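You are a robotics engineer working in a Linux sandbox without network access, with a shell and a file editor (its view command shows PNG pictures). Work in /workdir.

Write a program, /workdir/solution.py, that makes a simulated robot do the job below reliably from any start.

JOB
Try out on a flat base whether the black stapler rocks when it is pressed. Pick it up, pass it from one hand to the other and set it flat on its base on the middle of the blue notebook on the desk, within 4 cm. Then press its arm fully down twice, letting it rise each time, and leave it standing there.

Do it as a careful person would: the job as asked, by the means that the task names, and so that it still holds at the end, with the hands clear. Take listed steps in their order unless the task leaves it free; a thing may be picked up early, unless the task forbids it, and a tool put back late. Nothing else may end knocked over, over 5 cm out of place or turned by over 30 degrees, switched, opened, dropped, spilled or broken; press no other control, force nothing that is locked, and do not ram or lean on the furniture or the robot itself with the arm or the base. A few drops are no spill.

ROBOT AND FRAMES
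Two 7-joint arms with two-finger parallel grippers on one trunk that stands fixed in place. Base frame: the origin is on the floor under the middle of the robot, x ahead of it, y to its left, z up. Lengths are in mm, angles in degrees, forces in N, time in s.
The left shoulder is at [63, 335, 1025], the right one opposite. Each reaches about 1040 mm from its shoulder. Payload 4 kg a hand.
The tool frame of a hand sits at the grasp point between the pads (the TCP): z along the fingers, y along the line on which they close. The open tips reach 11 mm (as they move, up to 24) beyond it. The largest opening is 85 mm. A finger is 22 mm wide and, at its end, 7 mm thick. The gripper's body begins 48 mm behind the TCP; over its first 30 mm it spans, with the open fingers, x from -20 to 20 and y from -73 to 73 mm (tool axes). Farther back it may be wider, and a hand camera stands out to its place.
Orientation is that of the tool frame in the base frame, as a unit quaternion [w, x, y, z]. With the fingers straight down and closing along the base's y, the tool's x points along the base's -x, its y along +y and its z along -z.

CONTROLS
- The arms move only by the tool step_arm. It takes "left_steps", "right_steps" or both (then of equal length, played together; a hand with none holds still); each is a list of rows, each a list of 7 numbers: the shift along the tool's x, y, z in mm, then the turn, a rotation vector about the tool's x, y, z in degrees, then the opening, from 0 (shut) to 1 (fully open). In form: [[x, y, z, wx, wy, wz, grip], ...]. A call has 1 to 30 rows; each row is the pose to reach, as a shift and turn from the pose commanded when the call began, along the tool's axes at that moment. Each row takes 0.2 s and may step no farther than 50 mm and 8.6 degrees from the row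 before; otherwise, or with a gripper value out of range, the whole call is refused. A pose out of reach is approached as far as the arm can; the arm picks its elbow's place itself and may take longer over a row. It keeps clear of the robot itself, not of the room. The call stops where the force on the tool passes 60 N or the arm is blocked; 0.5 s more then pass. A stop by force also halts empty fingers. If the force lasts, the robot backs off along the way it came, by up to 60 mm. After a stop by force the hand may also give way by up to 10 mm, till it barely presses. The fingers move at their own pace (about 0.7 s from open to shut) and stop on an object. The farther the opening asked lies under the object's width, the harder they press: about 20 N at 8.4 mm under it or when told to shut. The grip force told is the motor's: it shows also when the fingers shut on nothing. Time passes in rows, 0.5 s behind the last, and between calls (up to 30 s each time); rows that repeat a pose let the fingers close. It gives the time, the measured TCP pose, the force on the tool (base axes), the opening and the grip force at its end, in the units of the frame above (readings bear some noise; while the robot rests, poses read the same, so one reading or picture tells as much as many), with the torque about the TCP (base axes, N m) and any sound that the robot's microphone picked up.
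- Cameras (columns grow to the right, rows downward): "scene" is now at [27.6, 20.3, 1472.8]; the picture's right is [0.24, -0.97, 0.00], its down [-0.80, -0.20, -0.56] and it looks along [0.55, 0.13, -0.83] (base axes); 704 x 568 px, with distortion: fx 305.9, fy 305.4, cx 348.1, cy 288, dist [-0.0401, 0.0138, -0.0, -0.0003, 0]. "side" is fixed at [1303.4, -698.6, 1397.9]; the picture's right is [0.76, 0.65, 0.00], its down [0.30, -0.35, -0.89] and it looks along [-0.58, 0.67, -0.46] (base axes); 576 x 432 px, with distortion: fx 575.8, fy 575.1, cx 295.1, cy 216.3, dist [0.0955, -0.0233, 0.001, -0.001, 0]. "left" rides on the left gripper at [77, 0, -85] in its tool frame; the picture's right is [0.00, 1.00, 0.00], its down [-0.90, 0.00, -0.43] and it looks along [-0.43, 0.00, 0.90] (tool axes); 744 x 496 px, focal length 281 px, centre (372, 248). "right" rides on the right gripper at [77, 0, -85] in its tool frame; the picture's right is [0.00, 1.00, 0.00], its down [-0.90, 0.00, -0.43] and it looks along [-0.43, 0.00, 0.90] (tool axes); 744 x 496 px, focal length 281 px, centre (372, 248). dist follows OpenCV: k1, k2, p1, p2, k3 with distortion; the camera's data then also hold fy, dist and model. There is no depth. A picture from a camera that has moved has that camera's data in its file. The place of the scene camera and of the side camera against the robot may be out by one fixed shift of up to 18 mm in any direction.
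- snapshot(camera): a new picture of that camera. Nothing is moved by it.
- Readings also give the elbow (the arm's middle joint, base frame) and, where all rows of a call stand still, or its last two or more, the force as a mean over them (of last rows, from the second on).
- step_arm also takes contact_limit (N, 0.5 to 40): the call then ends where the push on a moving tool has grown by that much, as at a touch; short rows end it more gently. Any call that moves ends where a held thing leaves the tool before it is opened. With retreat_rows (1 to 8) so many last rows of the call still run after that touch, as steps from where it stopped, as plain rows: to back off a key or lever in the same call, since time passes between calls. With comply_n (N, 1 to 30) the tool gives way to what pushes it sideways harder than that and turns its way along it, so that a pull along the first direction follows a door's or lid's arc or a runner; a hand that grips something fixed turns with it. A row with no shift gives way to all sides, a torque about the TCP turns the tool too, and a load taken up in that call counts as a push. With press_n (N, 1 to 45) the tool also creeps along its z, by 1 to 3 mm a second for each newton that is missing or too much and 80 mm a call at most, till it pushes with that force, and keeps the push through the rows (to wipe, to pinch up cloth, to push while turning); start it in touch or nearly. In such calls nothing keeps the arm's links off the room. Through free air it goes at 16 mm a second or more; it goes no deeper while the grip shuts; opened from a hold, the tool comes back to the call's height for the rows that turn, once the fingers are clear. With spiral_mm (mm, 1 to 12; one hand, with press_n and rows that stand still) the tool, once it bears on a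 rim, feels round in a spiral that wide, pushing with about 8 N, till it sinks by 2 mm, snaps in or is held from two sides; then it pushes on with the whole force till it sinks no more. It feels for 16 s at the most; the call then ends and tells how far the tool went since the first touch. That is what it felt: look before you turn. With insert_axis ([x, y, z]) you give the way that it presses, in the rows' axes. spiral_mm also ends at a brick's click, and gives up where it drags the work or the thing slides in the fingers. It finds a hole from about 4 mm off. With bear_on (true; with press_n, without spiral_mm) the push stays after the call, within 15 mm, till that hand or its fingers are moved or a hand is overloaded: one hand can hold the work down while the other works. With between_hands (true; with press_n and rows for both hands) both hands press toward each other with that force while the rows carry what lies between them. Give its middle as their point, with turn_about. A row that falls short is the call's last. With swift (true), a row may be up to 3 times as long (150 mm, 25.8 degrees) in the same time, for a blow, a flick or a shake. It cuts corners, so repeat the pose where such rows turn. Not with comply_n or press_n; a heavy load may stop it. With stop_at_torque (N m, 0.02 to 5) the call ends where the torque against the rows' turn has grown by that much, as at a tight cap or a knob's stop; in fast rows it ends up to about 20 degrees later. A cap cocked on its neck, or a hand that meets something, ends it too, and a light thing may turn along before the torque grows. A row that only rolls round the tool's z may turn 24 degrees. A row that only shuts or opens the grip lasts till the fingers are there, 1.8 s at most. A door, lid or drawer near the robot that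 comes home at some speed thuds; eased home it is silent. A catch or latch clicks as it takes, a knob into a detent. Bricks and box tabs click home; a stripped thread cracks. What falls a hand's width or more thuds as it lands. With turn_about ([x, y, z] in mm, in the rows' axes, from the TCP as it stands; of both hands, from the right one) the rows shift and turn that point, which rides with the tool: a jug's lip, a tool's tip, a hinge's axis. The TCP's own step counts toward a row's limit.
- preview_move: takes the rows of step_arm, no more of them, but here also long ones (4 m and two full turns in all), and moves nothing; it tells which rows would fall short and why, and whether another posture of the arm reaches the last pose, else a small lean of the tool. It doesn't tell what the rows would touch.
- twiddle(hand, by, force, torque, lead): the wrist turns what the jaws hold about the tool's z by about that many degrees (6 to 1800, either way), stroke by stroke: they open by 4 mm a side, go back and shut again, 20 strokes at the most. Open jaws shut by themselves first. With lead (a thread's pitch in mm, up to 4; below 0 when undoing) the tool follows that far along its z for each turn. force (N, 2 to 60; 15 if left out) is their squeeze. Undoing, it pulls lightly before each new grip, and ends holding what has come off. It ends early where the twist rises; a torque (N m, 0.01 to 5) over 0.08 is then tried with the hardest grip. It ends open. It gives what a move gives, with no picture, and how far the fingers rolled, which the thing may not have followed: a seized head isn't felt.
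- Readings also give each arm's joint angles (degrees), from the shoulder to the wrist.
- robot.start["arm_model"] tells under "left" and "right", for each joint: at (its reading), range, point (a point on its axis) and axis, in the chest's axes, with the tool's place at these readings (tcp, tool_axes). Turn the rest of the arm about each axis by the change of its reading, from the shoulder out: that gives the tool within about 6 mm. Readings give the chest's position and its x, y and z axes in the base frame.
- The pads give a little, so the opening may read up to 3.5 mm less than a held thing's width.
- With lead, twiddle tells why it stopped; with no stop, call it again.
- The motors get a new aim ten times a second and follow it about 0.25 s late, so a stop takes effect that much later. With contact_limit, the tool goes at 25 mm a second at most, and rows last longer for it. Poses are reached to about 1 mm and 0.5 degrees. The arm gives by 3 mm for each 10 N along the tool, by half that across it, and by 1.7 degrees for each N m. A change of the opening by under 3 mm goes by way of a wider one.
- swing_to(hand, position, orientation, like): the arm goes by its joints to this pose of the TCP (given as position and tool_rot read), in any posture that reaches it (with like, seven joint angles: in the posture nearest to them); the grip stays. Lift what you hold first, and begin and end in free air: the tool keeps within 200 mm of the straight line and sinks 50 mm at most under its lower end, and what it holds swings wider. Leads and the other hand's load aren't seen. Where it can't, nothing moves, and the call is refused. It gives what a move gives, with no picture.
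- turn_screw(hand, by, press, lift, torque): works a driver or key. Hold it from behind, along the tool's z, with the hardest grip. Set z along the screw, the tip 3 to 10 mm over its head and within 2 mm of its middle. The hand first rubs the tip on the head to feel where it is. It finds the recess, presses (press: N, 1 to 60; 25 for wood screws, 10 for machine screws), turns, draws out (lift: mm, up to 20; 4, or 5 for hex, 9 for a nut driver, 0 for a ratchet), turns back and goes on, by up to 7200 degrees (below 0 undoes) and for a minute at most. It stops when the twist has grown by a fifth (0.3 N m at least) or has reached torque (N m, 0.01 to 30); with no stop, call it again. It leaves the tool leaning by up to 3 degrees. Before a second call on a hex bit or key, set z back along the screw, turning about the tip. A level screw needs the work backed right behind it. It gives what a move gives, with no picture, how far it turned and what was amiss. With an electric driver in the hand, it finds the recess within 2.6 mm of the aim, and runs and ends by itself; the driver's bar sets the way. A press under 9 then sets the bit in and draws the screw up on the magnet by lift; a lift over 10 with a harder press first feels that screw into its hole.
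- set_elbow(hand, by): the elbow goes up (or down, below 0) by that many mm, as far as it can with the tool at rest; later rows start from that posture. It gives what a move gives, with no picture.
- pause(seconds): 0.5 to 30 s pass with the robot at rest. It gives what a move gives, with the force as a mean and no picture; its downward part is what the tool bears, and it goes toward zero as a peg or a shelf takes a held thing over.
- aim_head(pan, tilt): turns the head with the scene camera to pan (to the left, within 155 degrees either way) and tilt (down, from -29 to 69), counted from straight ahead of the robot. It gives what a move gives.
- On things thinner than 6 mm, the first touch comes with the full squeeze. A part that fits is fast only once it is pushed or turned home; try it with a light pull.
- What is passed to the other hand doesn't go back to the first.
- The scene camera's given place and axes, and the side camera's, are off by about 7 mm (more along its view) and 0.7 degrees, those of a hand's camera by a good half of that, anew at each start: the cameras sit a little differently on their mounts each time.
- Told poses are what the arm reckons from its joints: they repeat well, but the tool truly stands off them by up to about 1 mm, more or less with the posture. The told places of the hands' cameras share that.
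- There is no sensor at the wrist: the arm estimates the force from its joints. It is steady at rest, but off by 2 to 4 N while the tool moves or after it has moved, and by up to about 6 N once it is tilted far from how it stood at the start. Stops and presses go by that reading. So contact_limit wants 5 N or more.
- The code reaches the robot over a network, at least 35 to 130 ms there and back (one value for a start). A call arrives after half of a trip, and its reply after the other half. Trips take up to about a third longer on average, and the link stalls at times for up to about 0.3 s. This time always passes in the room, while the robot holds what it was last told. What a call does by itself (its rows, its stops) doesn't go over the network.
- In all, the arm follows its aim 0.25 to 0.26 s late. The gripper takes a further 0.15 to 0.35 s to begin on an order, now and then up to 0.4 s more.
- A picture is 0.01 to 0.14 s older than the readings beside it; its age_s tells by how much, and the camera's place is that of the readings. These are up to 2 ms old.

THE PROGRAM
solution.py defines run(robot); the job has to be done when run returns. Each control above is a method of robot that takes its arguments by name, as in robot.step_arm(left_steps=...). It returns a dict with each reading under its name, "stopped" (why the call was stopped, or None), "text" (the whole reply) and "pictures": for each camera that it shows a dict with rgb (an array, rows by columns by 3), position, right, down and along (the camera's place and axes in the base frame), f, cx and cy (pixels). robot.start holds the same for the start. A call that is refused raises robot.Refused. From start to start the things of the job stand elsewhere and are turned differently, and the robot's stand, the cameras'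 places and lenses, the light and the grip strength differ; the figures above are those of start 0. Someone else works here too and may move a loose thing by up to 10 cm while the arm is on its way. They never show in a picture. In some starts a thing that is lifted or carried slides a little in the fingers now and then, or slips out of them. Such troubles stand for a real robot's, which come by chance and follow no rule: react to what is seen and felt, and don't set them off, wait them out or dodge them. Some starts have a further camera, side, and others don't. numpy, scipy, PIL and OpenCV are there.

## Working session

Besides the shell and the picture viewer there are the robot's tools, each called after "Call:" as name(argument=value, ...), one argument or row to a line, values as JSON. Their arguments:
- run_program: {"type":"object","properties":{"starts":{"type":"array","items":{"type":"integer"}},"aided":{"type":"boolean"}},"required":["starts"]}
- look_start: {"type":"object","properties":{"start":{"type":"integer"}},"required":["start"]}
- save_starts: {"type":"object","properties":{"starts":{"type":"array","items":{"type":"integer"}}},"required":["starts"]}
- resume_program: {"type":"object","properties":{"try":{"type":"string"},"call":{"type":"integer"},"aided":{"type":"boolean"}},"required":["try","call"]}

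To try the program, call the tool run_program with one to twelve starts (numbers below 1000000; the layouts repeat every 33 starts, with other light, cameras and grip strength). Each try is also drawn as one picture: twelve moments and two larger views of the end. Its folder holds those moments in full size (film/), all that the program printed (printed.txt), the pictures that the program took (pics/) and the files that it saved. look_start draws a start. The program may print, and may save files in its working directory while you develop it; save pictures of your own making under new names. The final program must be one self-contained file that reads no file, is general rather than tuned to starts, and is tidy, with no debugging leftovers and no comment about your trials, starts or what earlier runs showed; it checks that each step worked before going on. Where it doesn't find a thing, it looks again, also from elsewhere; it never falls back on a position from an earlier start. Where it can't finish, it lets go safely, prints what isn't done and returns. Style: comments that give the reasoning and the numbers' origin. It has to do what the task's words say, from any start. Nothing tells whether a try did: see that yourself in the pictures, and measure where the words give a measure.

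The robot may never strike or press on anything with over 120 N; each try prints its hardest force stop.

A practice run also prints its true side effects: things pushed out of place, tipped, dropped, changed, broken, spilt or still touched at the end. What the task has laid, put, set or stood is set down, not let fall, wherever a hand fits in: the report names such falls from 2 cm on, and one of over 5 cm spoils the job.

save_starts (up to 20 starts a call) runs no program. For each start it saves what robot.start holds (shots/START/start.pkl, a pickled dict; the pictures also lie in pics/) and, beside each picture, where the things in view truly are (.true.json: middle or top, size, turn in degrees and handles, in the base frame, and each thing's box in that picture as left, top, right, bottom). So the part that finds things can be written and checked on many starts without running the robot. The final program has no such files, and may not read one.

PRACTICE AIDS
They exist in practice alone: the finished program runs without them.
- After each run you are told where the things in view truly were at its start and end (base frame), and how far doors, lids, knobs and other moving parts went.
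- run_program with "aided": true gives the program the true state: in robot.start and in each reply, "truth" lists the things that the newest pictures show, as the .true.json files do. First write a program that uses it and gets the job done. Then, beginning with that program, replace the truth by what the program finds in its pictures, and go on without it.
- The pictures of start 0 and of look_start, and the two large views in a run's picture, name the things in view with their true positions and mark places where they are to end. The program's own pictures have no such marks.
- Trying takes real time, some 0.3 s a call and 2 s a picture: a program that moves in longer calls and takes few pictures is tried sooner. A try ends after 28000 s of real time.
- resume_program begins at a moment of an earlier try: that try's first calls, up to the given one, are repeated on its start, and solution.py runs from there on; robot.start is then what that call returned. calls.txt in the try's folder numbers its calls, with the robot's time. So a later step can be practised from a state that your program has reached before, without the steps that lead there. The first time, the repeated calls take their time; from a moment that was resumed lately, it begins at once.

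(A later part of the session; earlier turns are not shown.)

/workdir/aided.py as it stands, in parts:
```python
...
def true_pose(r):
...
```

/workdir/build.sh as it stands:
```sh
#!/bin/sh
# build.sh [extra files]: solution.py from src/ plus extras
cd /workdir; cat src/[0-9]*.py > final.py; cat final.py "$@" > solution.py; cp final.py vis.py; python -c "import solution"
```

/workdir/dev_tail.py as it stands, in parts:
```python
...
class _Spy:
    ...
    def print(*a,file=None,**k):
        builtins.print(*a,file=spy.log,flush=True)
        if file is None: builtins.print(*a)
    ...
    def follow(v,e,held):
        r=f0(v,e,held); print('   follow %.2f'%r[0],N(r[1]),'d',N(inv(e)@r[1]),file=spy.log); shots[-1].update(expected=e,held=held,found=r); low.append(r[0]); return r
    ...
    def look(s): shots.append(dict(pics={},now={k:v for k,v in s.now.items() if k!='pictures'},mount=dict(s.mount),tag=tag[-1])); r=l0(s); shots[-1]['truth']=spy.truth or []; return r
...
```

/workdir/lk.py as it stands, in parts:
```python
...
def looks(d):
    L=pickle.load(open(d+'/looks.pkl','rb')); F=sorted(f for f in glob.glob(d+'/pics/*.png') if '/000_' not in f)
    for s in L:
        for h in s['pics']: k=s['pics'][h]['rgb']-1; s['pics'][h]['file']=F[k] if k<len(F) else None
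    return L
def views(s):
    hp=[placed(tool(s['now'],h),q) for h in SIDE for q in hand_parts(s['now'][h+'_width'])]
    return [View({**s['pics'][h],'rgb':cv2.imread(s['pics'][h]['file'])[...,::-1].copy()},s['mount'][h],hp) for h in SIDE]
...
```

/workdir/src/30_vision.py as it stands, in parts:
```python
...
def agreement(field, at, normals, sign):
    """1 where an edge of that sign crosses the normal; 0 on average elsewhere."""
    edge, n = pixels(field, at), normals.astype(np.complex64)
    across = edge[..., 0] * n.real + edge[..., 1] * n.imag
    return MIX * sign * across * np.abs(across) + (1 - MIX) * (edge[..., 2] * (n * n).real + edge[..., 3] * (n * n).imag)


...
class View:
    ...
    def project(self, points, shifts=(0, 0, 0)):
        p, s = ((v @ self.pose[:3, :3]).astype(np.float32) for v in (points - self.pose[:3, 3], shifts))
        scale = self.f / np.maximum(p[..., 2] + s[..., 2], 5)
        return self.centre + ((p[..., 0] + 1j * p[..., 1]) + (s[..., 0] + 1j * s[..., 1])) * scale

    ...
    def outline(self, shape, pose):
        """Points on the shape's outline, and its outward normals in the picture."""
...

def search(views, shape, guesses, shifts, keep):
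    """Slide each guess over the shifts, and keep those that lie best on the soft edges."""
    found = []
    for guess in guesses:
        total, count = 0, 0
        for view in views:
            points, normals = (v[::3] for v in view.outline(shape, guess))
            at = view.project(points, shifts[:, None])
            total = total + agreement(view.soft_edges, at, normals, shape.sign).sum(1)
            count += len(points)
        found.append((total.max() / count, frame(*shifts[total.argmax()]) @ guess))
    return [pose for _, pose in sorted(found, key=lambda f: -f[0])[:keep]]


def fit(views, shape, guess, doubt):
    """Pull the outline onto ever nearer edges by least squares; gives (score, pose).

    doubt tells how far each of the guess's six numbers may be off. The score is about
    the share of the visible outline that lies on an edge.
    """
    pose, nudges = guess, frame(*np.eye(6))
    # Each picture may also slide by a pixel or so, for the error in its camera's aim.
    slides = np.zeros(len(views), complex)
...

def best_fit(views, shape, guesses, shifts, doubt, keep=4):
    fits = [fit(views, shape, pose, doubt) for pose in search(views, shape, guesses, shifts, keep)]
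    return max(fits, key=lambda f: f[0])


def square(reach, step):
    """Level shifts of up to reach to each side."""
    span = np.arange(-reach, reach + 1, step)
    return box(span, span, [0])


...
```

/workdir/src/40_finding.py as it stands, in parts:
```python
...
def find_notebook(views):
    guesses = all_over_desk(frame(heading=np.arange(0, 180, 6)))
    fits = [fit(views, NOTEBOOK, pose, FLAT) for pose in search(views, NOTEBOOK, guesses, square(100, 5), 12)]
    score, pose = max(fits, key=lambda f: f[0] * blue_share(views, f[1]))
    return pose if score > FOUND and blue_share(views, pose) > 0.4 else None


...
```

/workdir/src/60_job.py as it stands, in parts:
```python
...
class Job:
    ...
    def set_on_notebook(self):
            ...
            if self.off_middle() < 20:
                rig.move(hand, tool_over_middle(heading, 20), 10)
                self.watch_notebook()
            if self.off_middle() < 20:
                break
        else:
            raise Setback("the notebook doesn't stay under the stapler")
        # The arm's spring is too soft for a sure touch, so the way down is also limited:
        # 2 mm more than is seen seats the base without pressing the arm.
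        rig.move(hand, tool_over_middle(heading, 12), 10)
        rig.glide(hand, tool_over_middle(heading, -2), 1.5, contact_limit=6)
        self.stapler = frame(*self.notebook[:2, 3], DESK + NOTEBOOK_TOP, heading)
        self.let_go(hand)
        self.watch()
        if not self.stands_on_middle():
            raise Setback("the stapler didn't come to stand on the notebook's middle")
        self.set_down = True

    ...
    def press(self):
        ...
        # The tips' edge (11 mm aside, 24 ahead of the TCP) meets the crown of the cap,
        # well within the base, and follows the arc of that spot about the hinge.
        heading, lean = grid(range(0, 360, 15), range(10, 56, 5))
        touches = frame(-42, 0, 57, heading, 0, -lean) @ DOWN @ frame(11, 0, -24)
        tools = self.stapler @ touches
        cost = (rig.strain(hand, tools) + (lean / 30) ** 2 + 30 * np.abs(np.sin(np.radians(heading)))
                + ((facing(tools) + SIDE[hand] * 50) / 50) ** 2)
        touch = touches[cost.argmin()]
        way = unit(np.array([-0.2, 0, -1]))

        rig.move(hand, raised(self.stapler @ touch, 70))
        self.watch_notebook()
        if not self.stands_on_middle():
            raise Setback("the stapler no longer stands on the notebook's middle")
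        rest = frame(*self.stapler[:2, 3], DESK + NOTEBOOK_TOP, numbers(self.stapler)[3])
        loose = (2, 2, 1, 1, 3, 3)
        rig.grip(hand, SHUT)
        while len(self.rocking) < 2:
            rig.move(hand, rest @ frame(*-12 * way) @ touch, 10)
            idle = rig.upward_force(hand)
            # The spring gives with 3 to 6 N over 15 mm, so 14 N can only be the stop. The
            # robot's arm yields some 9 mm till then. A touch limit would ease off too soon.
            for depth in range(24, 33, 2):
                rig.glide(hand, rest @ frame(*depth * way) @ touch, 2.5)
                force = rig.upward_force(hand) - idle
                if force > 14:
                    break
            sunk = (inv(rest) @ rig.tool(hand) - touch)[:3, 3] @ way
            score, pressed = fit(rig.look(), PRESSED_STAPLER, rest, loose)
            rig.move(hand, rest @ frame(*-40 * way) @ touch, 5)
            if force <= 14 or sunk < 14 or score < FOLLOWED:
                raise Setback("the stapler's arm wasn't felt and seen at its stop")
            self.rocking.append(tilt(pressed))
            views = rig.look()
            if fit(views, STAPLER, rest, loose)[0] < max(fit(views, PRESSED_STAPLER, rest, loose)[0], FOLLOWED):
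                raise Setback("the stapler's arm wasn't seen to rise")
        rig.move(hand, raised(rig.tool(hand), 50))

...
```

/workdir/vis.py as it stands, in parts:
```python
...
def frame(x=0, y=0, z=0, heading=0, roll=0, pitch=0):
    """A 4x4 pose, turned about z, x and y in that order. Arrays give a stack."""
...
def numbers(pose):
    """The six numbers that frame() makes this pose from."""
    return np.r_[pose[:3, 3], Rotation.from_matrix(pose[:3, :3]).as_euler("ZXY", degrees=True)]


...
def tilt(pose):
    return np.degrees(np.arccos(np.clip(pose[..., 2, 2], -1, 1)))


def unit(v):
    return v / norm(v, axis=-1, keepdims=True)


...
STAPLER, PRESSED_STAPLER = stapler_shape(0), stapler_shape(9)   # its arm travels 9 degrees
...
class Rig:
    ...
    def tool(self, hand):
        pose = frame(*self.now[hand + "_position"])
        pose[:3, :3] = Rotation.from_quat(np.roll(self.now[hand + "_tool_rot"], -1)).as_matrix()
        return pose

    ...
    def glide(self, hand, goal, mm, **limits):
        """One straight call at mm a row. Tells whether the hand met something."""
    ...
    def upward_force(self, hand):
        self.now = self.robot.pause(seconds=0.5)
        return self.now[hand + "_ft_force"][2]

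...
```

View /workdir/viz/m.png

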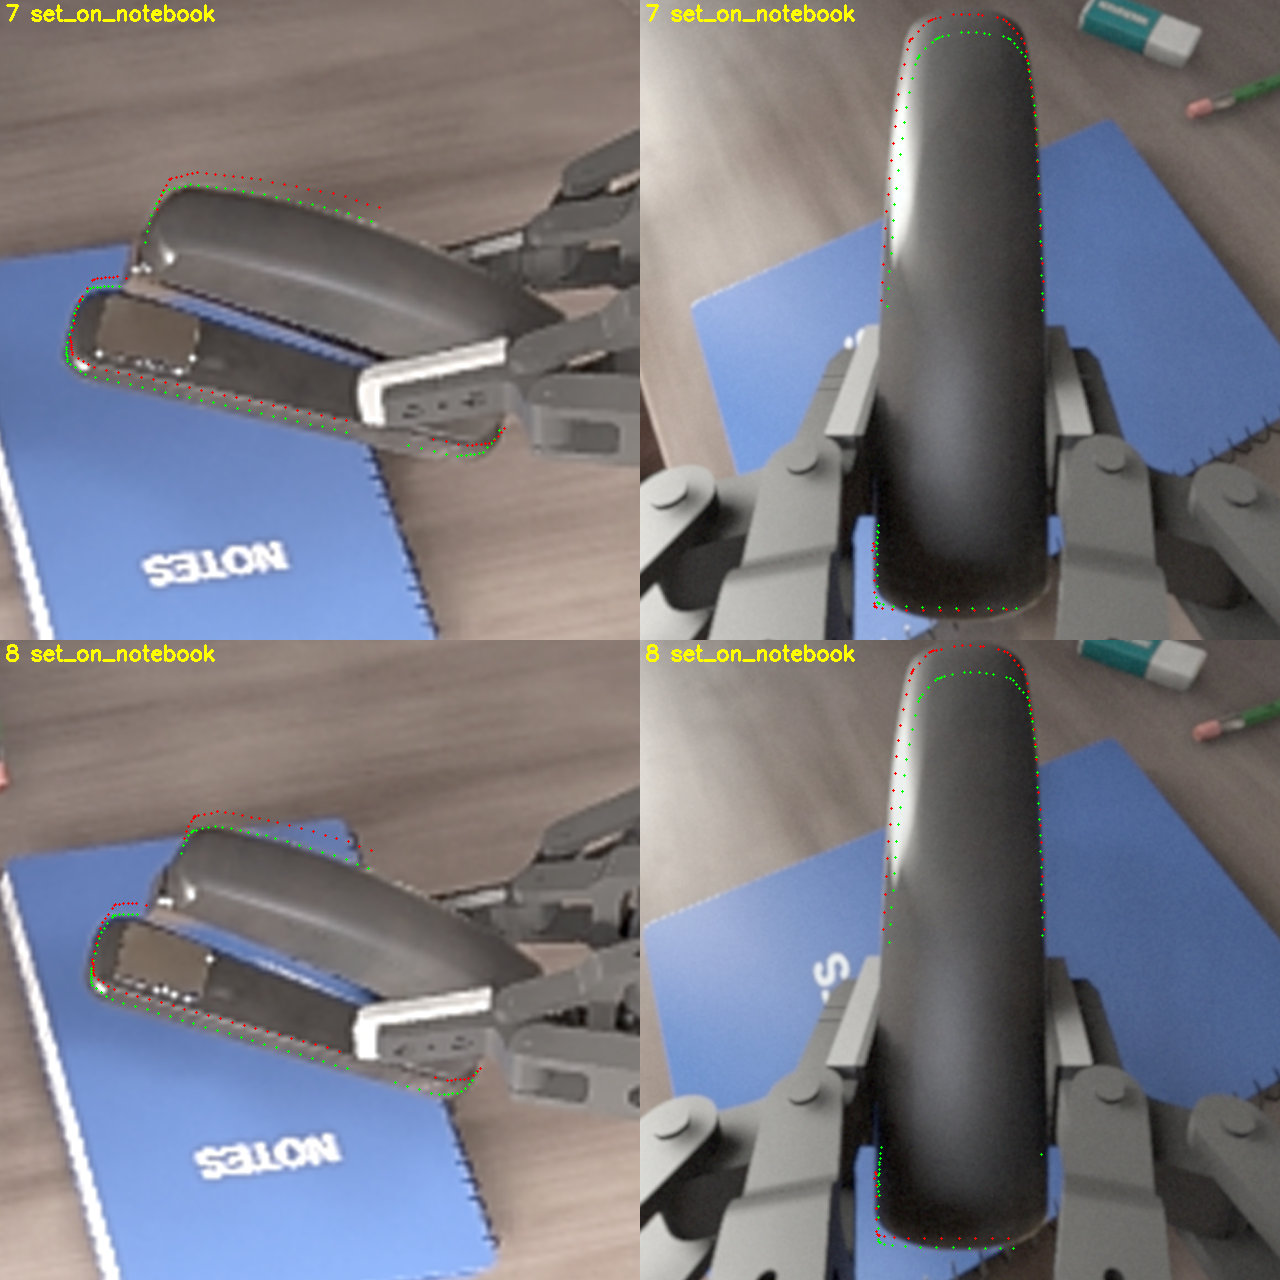

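```bash
cd /workdir && python - <<'E'
s=open('src/30_vision.py').read()
a=s.index("def search("); b=s.index("def fit(")
s=s[:a]+'''def search(views, shape, guesses, shifts, keep):
    """Slide each guess over the shifts, and keep those that lie best on the soft edges.

    The cameras disagree by a few pixels, so each picks on its own as well as all together.
    """
    scores, best = [], []
    for guess in guesses:
        each = []
        for view in views:
            points, normals = (v[::3] for v in view.outline(shape, guess))
            at = view.project(points, shifts[:, None])
            each.append(agreement(view.soft_edges, at, normals, shape.sign).mean(1))
        each.append(sum(each))
        scores.append(np.max(each, 1))
        best.append(np.argmax(each, 1))
    chosen = {(k, best[k][judge]) for judge, column in enumerate(np.transpose(scores))
              for k in np.argsort(-column)[:keep]}
    return [frame(*shifts[shift]) @ guesses[k] for k, shift in chosen]


'''+s[b:]
s=s.replace("doubt, keep=4)","doubt, keep=3)")
open('src/30_vision.py','w').write(s)
s=open('src/40_finding.py').read()
s=s.replace("square(100, 5), 12)","square(100, 5), 6)").replace("keep=24","keep=12")
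open('src/40_finding.py','w').write(s)
s=open('src/60_job.py').read()
a=s.index("            # The spring gives"); b=s.index("            if force <= 14")
s=s[:a]+'''            # The spring gives with 3 to 6 N over 15 mm, so 12 N can only be the stop. The
            # robot's own arm yields about 1 mm a newton, so the way asked for is longer.
            asked = 0
            for step in (12 + 28, 4, 4, 4):
                rig.glide(hand, frame(*step * way) @ rig.tool(hand), 2.5)
                asked += step
                force = rig.upward_force(hand) - idle
                if force > 12:
                    break
            sunk = (rig.tool(hand) - rest @ touch)[:3, 3] @ way
            score, pressed = fit(rig.look(), PRESSED_STAPLER, rest, loose)
            rig.glide(hand, frame(*-(asked + 25) * way) @ rig.tool(hand), 5)
            print("press", round(force), round(sunk), round(score, 2), round(tilt(pressed), 1))
'''+s[b:]
s=s.replace("force <= 14 or sunk < 14","force <= 12 or sunk < 12").replace("        way = unit(np.array([-0.2, 0, -1]))\n","").replace("        loose = (2","        way = rest[:3, :3] @ unit(np.array([-0.2, 0, -1]))\n        loose = (2").replace("rest @ frame(*-12 * way) @ touch","frame(*-12 * way) @ rest @ touch")
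s=s.replace("# 2 mm more","# 4 mm more").replace("heading, -2)","heading, -4)")
open('src/60_job.py','w').write(s)
E
./build.sh dev_tail.py; python - <<'E'
from lk import *
L=looks('runs/010_start14')
for s in L[1:11]:
    S=A.true_pose(s); sc,B=follow(views(s),s['expected'],s['held']); print(s['tag'],round(sc,2),numbers(inv(S)@B),round(s['found'][0],2),numbers(inv(S)@s['found'][1]))
E
export OMP_NUM_THREADS=1; python ev7.py survey at > /tmp/a.txt & python ev7.py hover lifted offer both passed carry over placed  | sed 's/  */ /g'; wait; grep -v moved /tmp/a.txt | sed 's/  */ /g';  grep moved /tmp/a.txt | cut -d']' -f2 | cut -d'[' -f1 | xargs
```

```text
pick_up 0.55 [-0.1  0.3 -0.3 -0.6 -0.2  0. ] 0.54 [-0.3  0.1 -0.3 -0.6 -0.2  0. ]
pick_up 0.54 [ 0.4  0.4 -0.3 -0.5 -0.3  0.2] 0.54 [ 0.4  0.4 -0.3 -0.5 -0.3  0.2]
pick_up 0.49 [ 0.5  1.3  0.  -0.5  0.8  0.5] 0.49 [ 0.4 -0.   0.  -0.4 -0.1  0.6]
hand_over 0.62 [-1.5  0.2  1.  -0.   0.1  0.8] 0.62 [-1.4  0.2  0.6 -0.   0.   0.3]
hand_over 0.57 [-1.3  0.2  0.5  0.1 -0.1  0.1] 0.57 [-1.3  0.2  0.5  0.1 -0.1  0.1]
hand_over 0.54 [-0.8 -0.1  0.1 -0.2  0.6  4. ] 0.53 [-0.6 -0.1 -0.1 -0.2  0.6  3.7]
set_on_notebook 0.56 [-2.3 -0.2 -1.  -0.1  0.3  1.2] 0.51 [ 0.6  0.7 -5.5 -0.8  0.4 -0.4]
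set_on_notebook 0.51 [-1.6 -0.3 -1.1 -0.   0.5  2. ] 0.47 [ 2.4  0.7 -7.1 -1.1  0.4  0.1]
set_on_notebook 0.61 [-0.3 -1.4  0.2  0.4  0.4  0.1] 0.61 [-0.3 -1.6  0.3  0.5  0.3  0.1]
press 0.61 [-2.2 -1.2 -0.2 -0.1  0.1  0.3] 0.61 [-2.2 -1.2 -0.2 -0.1  0.1  0.3]
hover 41 mean [0.3 0. 0.5 0.1 0.1 0.1] std [1.1 1.1 0.6 0.4 0.8 0.5] max [3. 2.8 2.7 1. 5.4 2.9] score [0.44, 0.44, 0.47, 0.55] 008_start15 007_start2
lifted 26 mean [ 0.1 -0. 1. 0.1 0. 0.3] std [1. 0.9 0.8 0.4 0.9 0.9] max [2.6 1.8 2.2 1. 2. 2.5] score [0.4, 0.43, 0.43, 0.53] 008_start13 007_start2
offer 25 mean [ 0.2 -0. 1.1 0.1 -0.1 0.2] std [0.7 0.6 1. 0.4 0.5 0.6] max [1.6 1.4 3. 0.9 1.4 1.4] score [0.51, 0.53, 0.54, 0.61] 008_start18 007_start9
both 25 mean [ 0.3 0. 1.4 0.1 -0. 0.4] std [0.8 0.5 0.9 0.4 0.8 0.6] max [1.8 0.7 2.7 0.9 1.7 1.6] score [0.44, 0.5, 0.51, 0.56] 008_start18 008_start23
passed 25 mean [ 0.3 -0.1 1.3 0.1 -0.1 0.2] std [1.2 0.6 0.8 0.3 0.7 1.4] max [2.6 1.2 2.3 0.7 2.2 3.5] score [0.5, 0.5, 0.5, 0.57] 007_start11 008_start15
carry 26 mean [0.2 0.1 1.7 0.1 0.2 0.1] std [1.2 0.6 0.8 0.3 0.7 1. ] max [2.6 1.6 3.4 0.9 1.8 2.1] score [0.47, 0.49, 0.52, 0.56] 008_start13 007_start11
over 50 mean [ 0.3 -0. 1.8 0.1 0.2 0.1] std [0.9 0.6 1. 0.3 0.6 1. ] max [3.3 1.6 4.5 0.7 2. 2.4] score [0.49, 0.51, 0.51, 0.58] 008_start15 007_start11
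placed 25 mean [0. 0.1 0.5 0.2 0.2 0.1] std [1.4 0.9 0.8 0.3 1. 0.6] max [2.9 1.9 3.2 0.8 4.5 3. ] score [0.51, 0.51, 0.57, 0.63] 008_start15 008_start24
survey 32 mean [ 0.2 -0. 0.2 0.2 -0. 0.1] std [2.2 1.9 0.4 0.4 0.1 0.2] max [4.3 5. 1.1 1.3 0.1 0.4] score [1.0, 1.0, 1.0, 1.0] 006_start0 008_start23
at 41 mean [-0.2 0.3 0.4 0.1 0. -0.2] std [1.5 1.6 1.3 0.7 1.8 1.9] max [4.6 7.9 6. 3.2 7.8 8.4] score [0.39, 0.42, 0.43, 0.51] 008_start22 007_start9
slid 124 mean [-1.5 0.1 0.5 -0.1 0.8 0.1] std [23.2 1.6 3.1 1.3 6.6 4.8] max [39. 11.1 15.6 5. 20.7 10.6] score [-0.0, -0.0, -0.0, -0.0] 006_start0 007_start2
0.08 0.1 0.17 0.16 0.16 0.08 0.09 0.15 0.08 0.27
```

Call:
run_program(
  starts=[100,101,102,103,104,105,106,107],
)

```text
start 100: the program ran to its end; ended at 134 s after 89 calls; force stops 0; side effects: none; picture: runs/011_start100/film.png
truly, at the start (base frame, mm): stapler middle [638.0, 358.0, 776.0], turned -41.0 degrees; notebook middle [694.0, -18.0, 766.0], turned 158.0 degrees; stapler arm middle [639.0, 357.0, 801.0], turned to -0.0 degrees (shut 0.0, open 9.0)
truly, at the end (base frame, mm): stapler middle [694.0, -14.0, 789.0], turned 65.0 degrees; notebook middle [694.0, -18.0, 766.0], turned 159.0 degrees; stapler arm middle [695.0, -13.0, 814.0], turned to -0.0 degrees (shut 0.0, open 9.0)
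truly, parts that move: stapler arm turns from 0 (shut) to 9 (open) degrees: -0 at the start, -0 to 9 on the way, -0 at the end; rear wheel turns from 0 (shut) to 360 (open) degrees: 0 at the start, 0 to 0 on the way, 0 at the end; front wheel turns from 0 (shut) to 360 (open) degrees: 0 at the start, 0 to 0 on the way, 0 at the end
press 16 15 0.62 1.6
press 16 15 0.59 1.5
Done: the stapler stands 9 mm from the notebook's middle, and wasn't seen to rock when pressed.
elbow 421 low scores [0.49, 0.52, 0.53]

start 101: the program ran to its end; ended at 174 s after 111 calls; force stops 0; side effects: none; picture: runs/011_start101/film.png
truly, at the start (base frame, mm): stapler middle [801.0, 286.0, 776.0], turned -109.0 degrees; notebook middle [797.0, -351.0, 766.0], turned 53.0 degrees; stapler arm middle [801.0, 285.0, 801.0], turned to -0.0 degrees (shut 0.0, open 9.0)
truly, at the end (base frame, mm): stapler middle [801.0, -347.0, 789.0], turned 30.0 degrees; notebook middle [797.0, -351.0, 766.0], turned 53.0 degrees; stapler arm middle [802.0, -346.0, 814.0], turned to -0.0 degrees (shut 0.0, open 9.0)
truly, parts that move: stapler arm turns from 0 (shut) to 9 (open) degrees: -0 at the start, -0 to 9 on the way, -0 at the end; rear wheel turns from 0 (shut) to 360 (open) degrees: 0 at the start, 0 to 0 on the way, 0 at the end; front wheel turns from 0 (shut) to 360 (open) degrees: 0 at the start, 0 to 0 on the way, 0 at the end
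press 14 16 0.39 1.8
Setback: the stapler's arm wasn't seen to rise.
press 17 16 0.38 2.0
Done: the stapler stands 3 mm from the notebook's middle, and wasn't seen to rock when pressed.
elbow 478 low scores [0.45, 0.49, 0.5]

start 102: the program ran to its end; ended at 126 s after 89 calls; force stops 0; side effects: none; picture: runs/011_start102/film.png
truly, at the start (base frame, mm): stapler middle [727.0, 124.0, 776.0], turned -60.0 degrees; notebook middle [714.0, -235.0, 766.0], turned -51.0 degrees; stapler arm middle [728.0, 123.0, 801.0], turned to -0.0 degrees (shut 0.0, open 9.0)
truly, at the end (base frame, mm): stapler middle [718.0, -236.0, 789.0], turned -135.0 degrees; notebook middle [714.0, -235.0, 766.0], turned -51.0 degrees; stapler arm middle [717.0, -237.0, 814.0], turned to -0.0 degrees (shut 0.0, open 9.0)
truly, parts that move: stapler arm turns from 0 (shut) to 9 (open) degrees: -0 at the start, -0 to 9 on the way, -0 at the end; front wheel turns from 0 (shut) to 360 (open) degrees: 0 at the start, 0 to 0 on the way, 0 at the end; rear wheel turns from 0 (shut) to 360 (open) degrees: 0 at the start, 0 to 0 on the way, 0 at the end
press 14 17 0.56 1.0
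press 16 17 0.58 1.0
Done: the stapler stands 4 mm from the notebook's middle, and wasn't seen to rock when pressed.
elbow 443 low scores [0.51, 0.54, 0.55]

start 103: the program ran to its end; ended at 159 s after 105 calls; force stops 0; side effects: none; picture: runs/011_start103/film.png
truly, at the start (base frame, mm): stapler middle [811.0, 39.0, 776.0], turned 19.0 degrees; notebook middle [776.0, -207.0, 766.0], turned 103.0 degrees; stapler arm middle [812.0, 39.0, 801.0], turned to -0.0 degrees (shut 0.0, open 9.0)
truly, at the end (base frame, mm): stapler middle [775.0, -202.0, 789.0], turned -135.0 degrees; notebook middle [776.0, -207.0, 766.0], turned 103.0 degrees; stapler arm middle [774.0, -203.0, 814.0], turned to -0.0 degrees (shut 0.0, open 9.0)
truly, parts that move: stapler arm turns from 0 (shut) to 9 (open) degrees: -0 at the start, -0 to 9 on the way, -0 at the end; front wheel turns from 0 (shut) to 360 (open) degrees: 0 at the start, 0 to 0 on the way, 0 at the end; rear wheel turns from 0 (shut) to 360 (open) degrees: 0 at the start, 0 to 0 on the way, 0 at the end
Setback: the stapler is no longer where it was.
press 14 16 0.54 0.5
press 15 16 0.52 0.5
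Done: the stapler stands 3 mm from the notebook's middle, and wasn't seen to rock when pressed.
elbow 502 low scores [0.07, 0.52, 0.56]

start 104: the program ran to its end; ended at 127 s after 85 calls; force stops 0; side effects: none; picture: runs/011_start104/film.png
truly, at the start (base frame, mm): stapler middle [668.0, 156.0, 776.0], turned -159.0 degrees; notebook middle [834.0, -126.0, 766.0], turned 178.0 degrees; stapler arm middle [667.0, 155.0, 801.0], turned to -0.0 degrees (shut 0.0, open 9.0)
truly, at the end (base frame, mm): stapler middle [833.0, -124.0, 789.0], turned 56.0 degrees; notebook middle [834.0, -126.0, 766.0], turned 178.0 degrees; stapler arm middle [834.0, -122.0, 814.0], turned to -0.0 degrees (shut 0.0, open 9.0)
truly, parts that move: stapler arm turns from 0 (shut) to 9 (open) degrees: -0 at the start, -0 to 9 on the way, -0 at the end; front wheel turns from 0 (shut) to 360 (open) degrees: 0 at the start, 0 to 0 on the way, 0 at the end; rear wheel turns from 0 (shut) to 360 (open) degrees: 0 at the start, 0 to 0 on the way, 0 at the end; right hutch drawer slides from 0 (shut) to 150 (open) mm: 0 at the start, 0 to 0 on the way, 0 at the end; radio volume knob turns from 0 (shut) to 270 (open) degrees: 0 at the start, 0 to 0 on the way, 0 at the end; radio tuning knob turns from 0 (shut) to 270 (open) degrees: 0 at the start, 0 to 0 on the way, 0 at the end
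press 16 15 0.56 1.2
press 16 15 0.57 0.9
Done: the stapler stands 3 mm from the notebook's middle, and wasn't seen to rock when pressed.
elbow 389 low scores [0.53, 0.57, 0.57]

start 105: the program ran to its end; ended at 128 s after 88 calls; force stops 0; side effects: none; picture: runs/011_start105/film.png
truly, at the start (base frame, mm): stapler middle [811.0, 201.0, 776.0], turned 92.0 degrees; notebook middle [765.0, -177.0, 766.0], turned -3.0 degrees; stapler arm middle [811.0, 202.0, 801.0], turned to -0.0 degrees (shut 0.0, open 9.0)
truly, at the end (base frame, mm): stapler middle [769.0, -177.0, 789.0], turned 50.0 degrees; notebook middle [765.0, -177.0, 766.0], turned -3.0 degrees; stapler arm middle [770.0, -176.0, 814.0], turned to -0.0 degrees (shut 0.0, open 9.0)
truly, parts that move: stapler arm turns from 0 (shut) to 9 (open) degrees: -0 at the start, -0 to 9 on the way, -0 at the end; rear wheel turns from 0 (shut) to 360 (open) degrees: 0 at the start, 0 to 0 on the way, 0 at the end; front wheel turns from 0 (shut) to 360 (open) degrees: 0 at the start, 0 to 0 on the way, 0 at the end
press 16 15 0.58 0.1
press 16 15 0.58 0.3
Done: the stapler stands 12 mm from the notebook's middle, and wasn't seen to rock when pressed.
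elbow 423 low scores [0.36, 0.49, 0.5]

start 106: the program ran to its end; ended at 123 s after 84 calls; force stops 0; side effects: none; picture: runs/011_start106/film.png
truly, at the start (base frame, mm): stapler middle [772.0, 114.0, 776.0], turned 144.0 degrees; notebook middle [674.0, -184.0, 766.0], turned 20.0 degrees; stapler arm middle [771.0, 115.0, 801.0], turned to -0.0 degrees (shut 0.0, open 9.0)
truly, at the end (base frame, mm): stapler middle [679.0, -183.0, 789.0], turned 50.0 degrees; notebook middle [674.0, -184.0, 766.0], turned 20.0 degrees; stapler arm middle [680.0, -181.0, 814.0], turned to -0.0 degrees (shut 0.0, open 9.0)
truly, parts that move: stapler arm turns from 0 (shut) to 9 (open) degrees: -0 at the start, -0 to 9 on the way, -0 at the end; front wheel turns from 0 (shut) to 360 (open) degrees: 0 at the start, 0 to 0 on the way, 0 at the end; rear wheel turns from 0 (shut) to 360 (open) degrees: 0 at the start, 0 to 0 on the way, 0 at the end
press 16 16 0.61 1.2
press 19 16 0.62 1.0
Done: the stapler stands 1 mm from the notebook's middle, and wasn't seen to rock when pressed.
elbow 403 low scores [0.47, 0.54, 0.56]

start 107: the program ran to its end; ended at 155 s after 102 calls; force stops 0; side effects: none; picture: runs/011_start107/film.png
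truly, at the start (base frame, mm): stapler middle [545.0, 176.0, 776.0], turned 7.0 degrees; notebook middle [828.0, -157.0, 766.0], turned -93.0 degrees; stapler arm middle [546.0, 176.0, 801.0], turned to -0.0 degrees (shut 0.0, open 9.0); toy car middle [700.0, 290.0, 773.0], turned -70.0 degrees; rear wheel middle [693.0, 310.0, 766.0], turned to 0.0 degrees (shut 0.0, open 360.0); front wheel middle [707.0, 270.0, 766.0], turned to 0.0 degrees (shut 0.0, open 360.0); coin middle [700.0, 150.0, 761.0], turned -90.0 degrees; tumbler middle [730.0, -370.0, 806.0], turned -90.0 degrees; eraser middle [685.0, 60.0, 766.0], turned -60.0 degrees; pencil middle [760.0, -10.0, 764.0], turned -8.0 degrees; coin middle [780.0, 150.0, 761.0], turned -90.0 degrees; letter block middle [810.0, 250.0, 777.0], turned -102.0 degrees; coin middle [790.0, 95.0, 761.0], turned -90.0 degrees; lid middle [830.0, -470.0, 970.0], turned -90.0 degrees; baseball cap middle [791.0, 436.0, 811.0], turned -65.0 degrees
truly, at the end (base frame, mm): stapler middle [830.0, -158.0, 789.0], turned 35.0 degrees; notebook middle [828.0, -157.0, 766.0], turned -93.0 degrees; stapler arm middle [831.0, -158.0, 814.0], turned to -0.0 degrees (shut 0.0, open 9.0); toy car middle [700.0, 290.0, 773.0], turned -70.0 degrees; rear wheel middle [693.0, 310.0, 766.0], turned to 0.0 degrees (shut 0.0, open 360.0); front wheel middle [707.0, 270.0, 766.0], turned to 0.0 degrees (shut 0.0, open 360.0); tumbler middle [730.0, -370.0, 806.0], turned -90.0 degrees; coin middle [700.0, 150.0, 761.0], turned -90.0 degrees; lid middle [830.0, -470.0, 970.0], turned -90.0 degrees; eraser middle [685.0, 60.0, 766.0], turned -60.0 degrees
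truly, parts that move: stapler arm turns from 0 (shut) to 9 (open) degrees: -0 at the start, -0 to 9 on the way, -0 at the end; rear wheel turns from 0 (shut) to 360 (open) degrees: 0 at the start, 0 to 0 on the way, 0 at the end; front wheel turns from 0 (shut) to 360 (open) degrees: 0 at the start, 0 to 0 on the way, 0 at the end; right hutch drawer slides from 0 (shut) to 150 (open) mm: 0 at the start, 0 to 0 on the way, 0 at the end; radio volume knob turns from 0 (shut) to 270 (open) degrees: 0 at the start, 0 to 0 on the way, 0 at the end; radio tuning knob turns from 0 (shut) to 270 (open) degrees: 0 at the start, 0 to 0 on the way, 0 at the end
Setback: the stapler is no longer where it was.
press 14 16 0.63 1.5
press 14 15 0.64 1.6
Done: the stapler stands 5 mm from the notebook's middle, and wasn't seen to rock when pressed.
elbow 416 low scores [0.08, 0.41, 0.45]
```

```bash
cd /workdir && ls && wc -l src/* && cat build.sh dev_tail.py && cat src/10_geometry.py src/20_shapes.py
```

```text
a1.py
a2.py
a3.py
a4.py
aided.py
build.sh
bundle.pkl
bundle.py
cal1.py
cal2.py
cal3.py
cal4.py
data.py
dev_tail.py
ev.py
ev2.py
ev3.py
ev4.py
ev5.py
ev6.py
ev7.py
ex1.py
ex2.py
ex3.py
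final.py
lib0.py
lk.py
mont.py
ov.py
padmounts.pkl
pics
pm2.pkl
runs
shots
solution.py
sq.sh
src
start0
summ.py
v1.py
v2.py
v3.py
v4.py
vis.py
viz
   67 src/10_geometry.py
   64 src/20_shapes.py
  160 src/30_vision.py
   67 src/40_finding.py
  131 src/50_robot.py
  288 src/60_job.py
  777 total
#!/bin/sh
# build.sh [extra files]: solution.py from src/ plus extras
cd /workdir; cat src/[0-9]*.py > final.py; cat final.py "$@" > solution.py; cp final.py vis.py; python -c "import solution"


# ======================= development wrapper (not in the final file)
import pickle as _pk
_run=run
def _thing(r,n): return next((t for t in r.get('truth',[]) if t['name']==n),None)
class _Spy:
    def __init__(s,robot): s.r=robot; s.start=robot.start; s.Refused=robot.Refused; s.log=open('log.txt','w'); s.elb=0; s.truth=None
    def __getattr__(s,name):
        def call(**kw):
            try: r=getattr(s.r,name)(**kw)
            except s.Refused as e: print('REFUSED',name,e,file=s.log,flush=True); raise
            if 'truth' in r: s.truth=r['truth']
            if name in('snapshot','preview_move'): return r
            h=kw.get('hand') or ('left' if 'left_steps' in kw else 'right')
            T=frame(*r[h+'_position']); T[:3,:3]=Rotation.from_quat(np.roll(r[h+'_tool_rot'],-1)).as_matrix()
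            s.elb=max(s.elb,r['left_elbow'][1],-r['right_elbow'][1]) if r['time']>12 else 0
            st,a=_thing(r,'stapler'),_thing(r,'stapler arm'); I=lambda v:' '.join('%d'%round(x) for x in v)
            print('%.0f'%r['time'],name[:5],h[0],I(numbers(T@DOWN)),'| F',I(r[h+'_ft_force']),'w',r[h+'_width'],'| j',I(r[h+'_joint angles']),'| e',I(r[h+'_elbow']),r['stopped'] or '',('| S '+I(st['centre'])+' %s %s arm %s'%(st['yaw'],st['tilt'],a and a['now'])) if st else '',file=s.log,flush=True)
            return r
        return call
def run(robot):
    global follow,find_stapler,find_notebook,print
    import builtins
    spy=_Spy(robot); shots=[]; low=[1]
    def print(*a,file=None,**k):
        builtins.print(*a,file=spy.log,flush=True)
        if file is None: builtins.print(*a)
    N=lambda T:None if T is None else numbers(T).round(1).tolist()
    f0,f1,f2,l0,p0=follow,find_stapler,find_notebook,Rig.look,Rig.picture
    def follow(v,e,held):
        r=f0(v,e,held); print('   follow %.2f'%r[0],N(r[1]),'d',N(inv(e)@r[1]),file=spy.log); shots[-1].update(expected=e,held=held,found=r); low.append(r[0]); return r
    def find_stapler(v): r=f1(v); print('   find_stapler',N(r),file=spy.log); return r
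    def find_notebook(v): r=f2(v); print('   find_notebook',N(r),file=spy.log); shots[-1]['nb']=r; return r
    def look(s): shots.append(dict(pics={},now={k:v for k,v in s.now.items() if k!='pictures'},mount=dict(s.mount),tag=tag[-1])); r=l0(s); shots[-1]['truth']=spy.truth or []; return r
    def picture(s,h):
        p=p0(s,h); cnt[0]+=1
        if shots: shots[-1]['pics'][h]={**p,'rgb':cnt[0]}
        return p
    Rig.look,Rig.picture=look,picture; tag=['']; cnt=[0]
    for n in ('survey','pick_up','hand_over','set_on_notebook','press','back_off','stand_up'):
        if hasattr(Job,n):
            def w(s,*a,_f=getattr(Job,n),_n=n): tag.append(_n); print('==',_n,file=spy.log); return _f(s,*a)
            setattr(Job,n,w)
    if '_hook' in globals(): _hook(spy)
    try: _run(spy)
    finally:
        _pk.dump(shots,open('looks.pkl','wb')); print('elbow %d low scores'%spy.elb,np.sort(low)[:3].round(2).tolist())
import itertools
from collections import namedtuple

import cv2
import numpy as np
from numpy.linalg import inv, norm
from scipy.spatial.transform import Rotation

SIDE = {"left": 1, "right": -1}
OTHER = {"left": "right", "right": "left"}


# ------------------------------------------------------------------- geometry

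def frame(x=0, y=0, z=0, heading=0, roll=0, pitch=0):
    """A 4x4 pose, turned about z, x and y in that order. Arrays give a stack."""
    v = np.stack(np.broadcast_arrays(x, y, z, heading, roll, pitch), -1).astype(float)
    turn = Rotation.from_euler("ZXY", v[..., 3:].reshape(-1, 3), degrees=True)
    pose = np.zeros(v.shape[:-1] + (4, 4))
    pose[..., :3, :3] = turn.as_matrix().reshape(v.shape[:-1] + (3, 3))
    pose[..., :3, 3] = v[..., :3]
    pose[..., 3, 3] = 1
    return pose


def numbers(pose):
    """The six numbers that frame() makes this pose from."""
    return np.r_[pose[:3, 3], Rotation.from_matrix(pose[:3, :3]).as_euler("ZXY", degrees=True)]


def step_between(start, end):
    """Shift and rotation vector from one pose to another, in the axes of the first."""
    step = inv(start) @ end
    return np.r_[step[:3, 3], Rotation.from_matrix(step[:3, :3]).as_rotvec(degrees=True)]


def near(a, b, mm, degrees):
    step = step_between(a, b)
    return norm(step[:3]) < mm and norm(step[3:]) < degrees


def placed(pose, points):
    return np.asarray(points) @ pose[:3, :3].T + pose[:3, 3]


def raised(pose, mm):
    return frame(z=mm) @ pose


def backed(tool, mm):
    return tool @ frame(z=-mm)


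def tilt(pose):
    return np.degrees(np.arccos(np.clip(pose[..., 2, 2], -1, 1)))


def unit(v):
    return v / norm(v, axis=-1, keepdims=True)


def over(value, limit):
    return np.maximum(value - limit, 0)


def grid(*axes):
    return [a.ravel() for a in np.meshgrid(*axes, indexing="ij")]


# --------------------------------------------------------------------- shapes
# A shape is a list of convex parts, each given by its corners. Sizes are in mm,
# measured on the things themselves; those of the hand follow its description.

Shape = namedtuple("Shape", "parts opaque sign")   # parts with an outline, and those that hide it


def box(xs, ys, zs):
    return np.array(list(itertools.product(xs, ys, zs)), float)


def bar(sections):
    """A flat-bottomed bar with rounded shoulders, from (x, half width, bottom, top)."""
    angle = np.radians(np.arange(0, 181, 15))
    c, s = (np.sign(v) * np.abs(v) ** 0.57 for v in (np.cos(angle), np.sin(angle)))
    return np.vstack([np.c_[x + 0 * c, half * c, low + (top - low) * s]
                      for x, half, low, top in sections])


DESK = 760           # height of the desk top
NOTEBOOK_TOP = 13    # thickness of the notebook
NOTEBOOK = Shape([box((-75, 75), (-105, 105), [NOTEBOOK_TOP])], [], -1)

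# The stapler's origin lies under the middle of its base, and x points to its hinge.
CAP = [(-67.5, 6.5, 48.5, 53.5), (-66.4, 12, 48.5, 53.5), (-59, 16, 48, 55), (-40, 17.5, 47, 56),
       (-15, 18, 44.5, 56), (12, 18, 40, 52.7), (42, 17.6, 35, 46.2), (70.4, 16.3, 28.6, 39.6)]
BASE = [(-74, 8, 0, 6), (-72, 15, 0, 8), (-64, 18.5, 0, 8), (64, 18.5, 0, 8), (72, 15, 0, 8), (74, 8, 0, 6)]
HINGE = frame(58, 0, 24)


def stapler_shape(arm_turn):
    arm = HINGE @ frame(pitch=-arm_turn) @ inv(HINGE)
    parts = [bar(BASE), box((30, 62), (-17.5, 17.5), (8, 32)), placed(arm, bar(CAP))]
    # The magazine is chrome: it hides what lies behind it, but has no steady outline.
    magazine = np.vstack([box([-67], (-10, 10), (34, 46)), box([45], (-10, 10), (20, 32))])
    return Shape(parts, parts + [placed(arm, magazine)], 1)


STAPLER, PRESSED_STAPLER = stapler_shape(0), stapler_shape(9)   # its arm travels 9 degrees

# What a hand's camera sees of its fully open pads: the inner faces and the light sides.
PADS = Shape([box((-9.7, 9.7), [s * 42.1], (-26.7, 9.7)) for s in (-1, 1)]
             + [box([9.4], (s * 45, s * 50.5), (-26.7, 9.7)) for s in (-1, 1)], [], 0)


def tip_reach(width):
    """How far the fingertips stand beyond the TCP: they swing forward as they close."""
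    return np.interp(width, (0, 34, 60, 85), (24, 22.5, 18.5, 11))


def hand_parts(width):
    tip, half = tip_reach(width), width / 2
    parts = [box((-20, 20), (-42, 42), (-95, -55)),      # palm
             box((-39, 39), (-39, 39), (-350, -92)),     # body and wrist
             box((38, 102), (-15, 15), (-120, -78)),     # camera on its bracket
             box((36, 88), (-43, 43), (-158, -133)),     # housing behind the camera
             box((-56, -33), (-15, 15), (-115, -76))]    # box opposite the camera
    for s in (-1, 1):
        parts.append(box((-11, 11), (s * half, s * (half + 14)), (tip - 40, tip)))
        parts.append(np.vstack([box((-13, 13), (s * (half + 3), s * (half + 27)), [tip - 42]),
                                box((-20, 20), (s * 5, s * 70), (-85, -62))]))
    return parts
```

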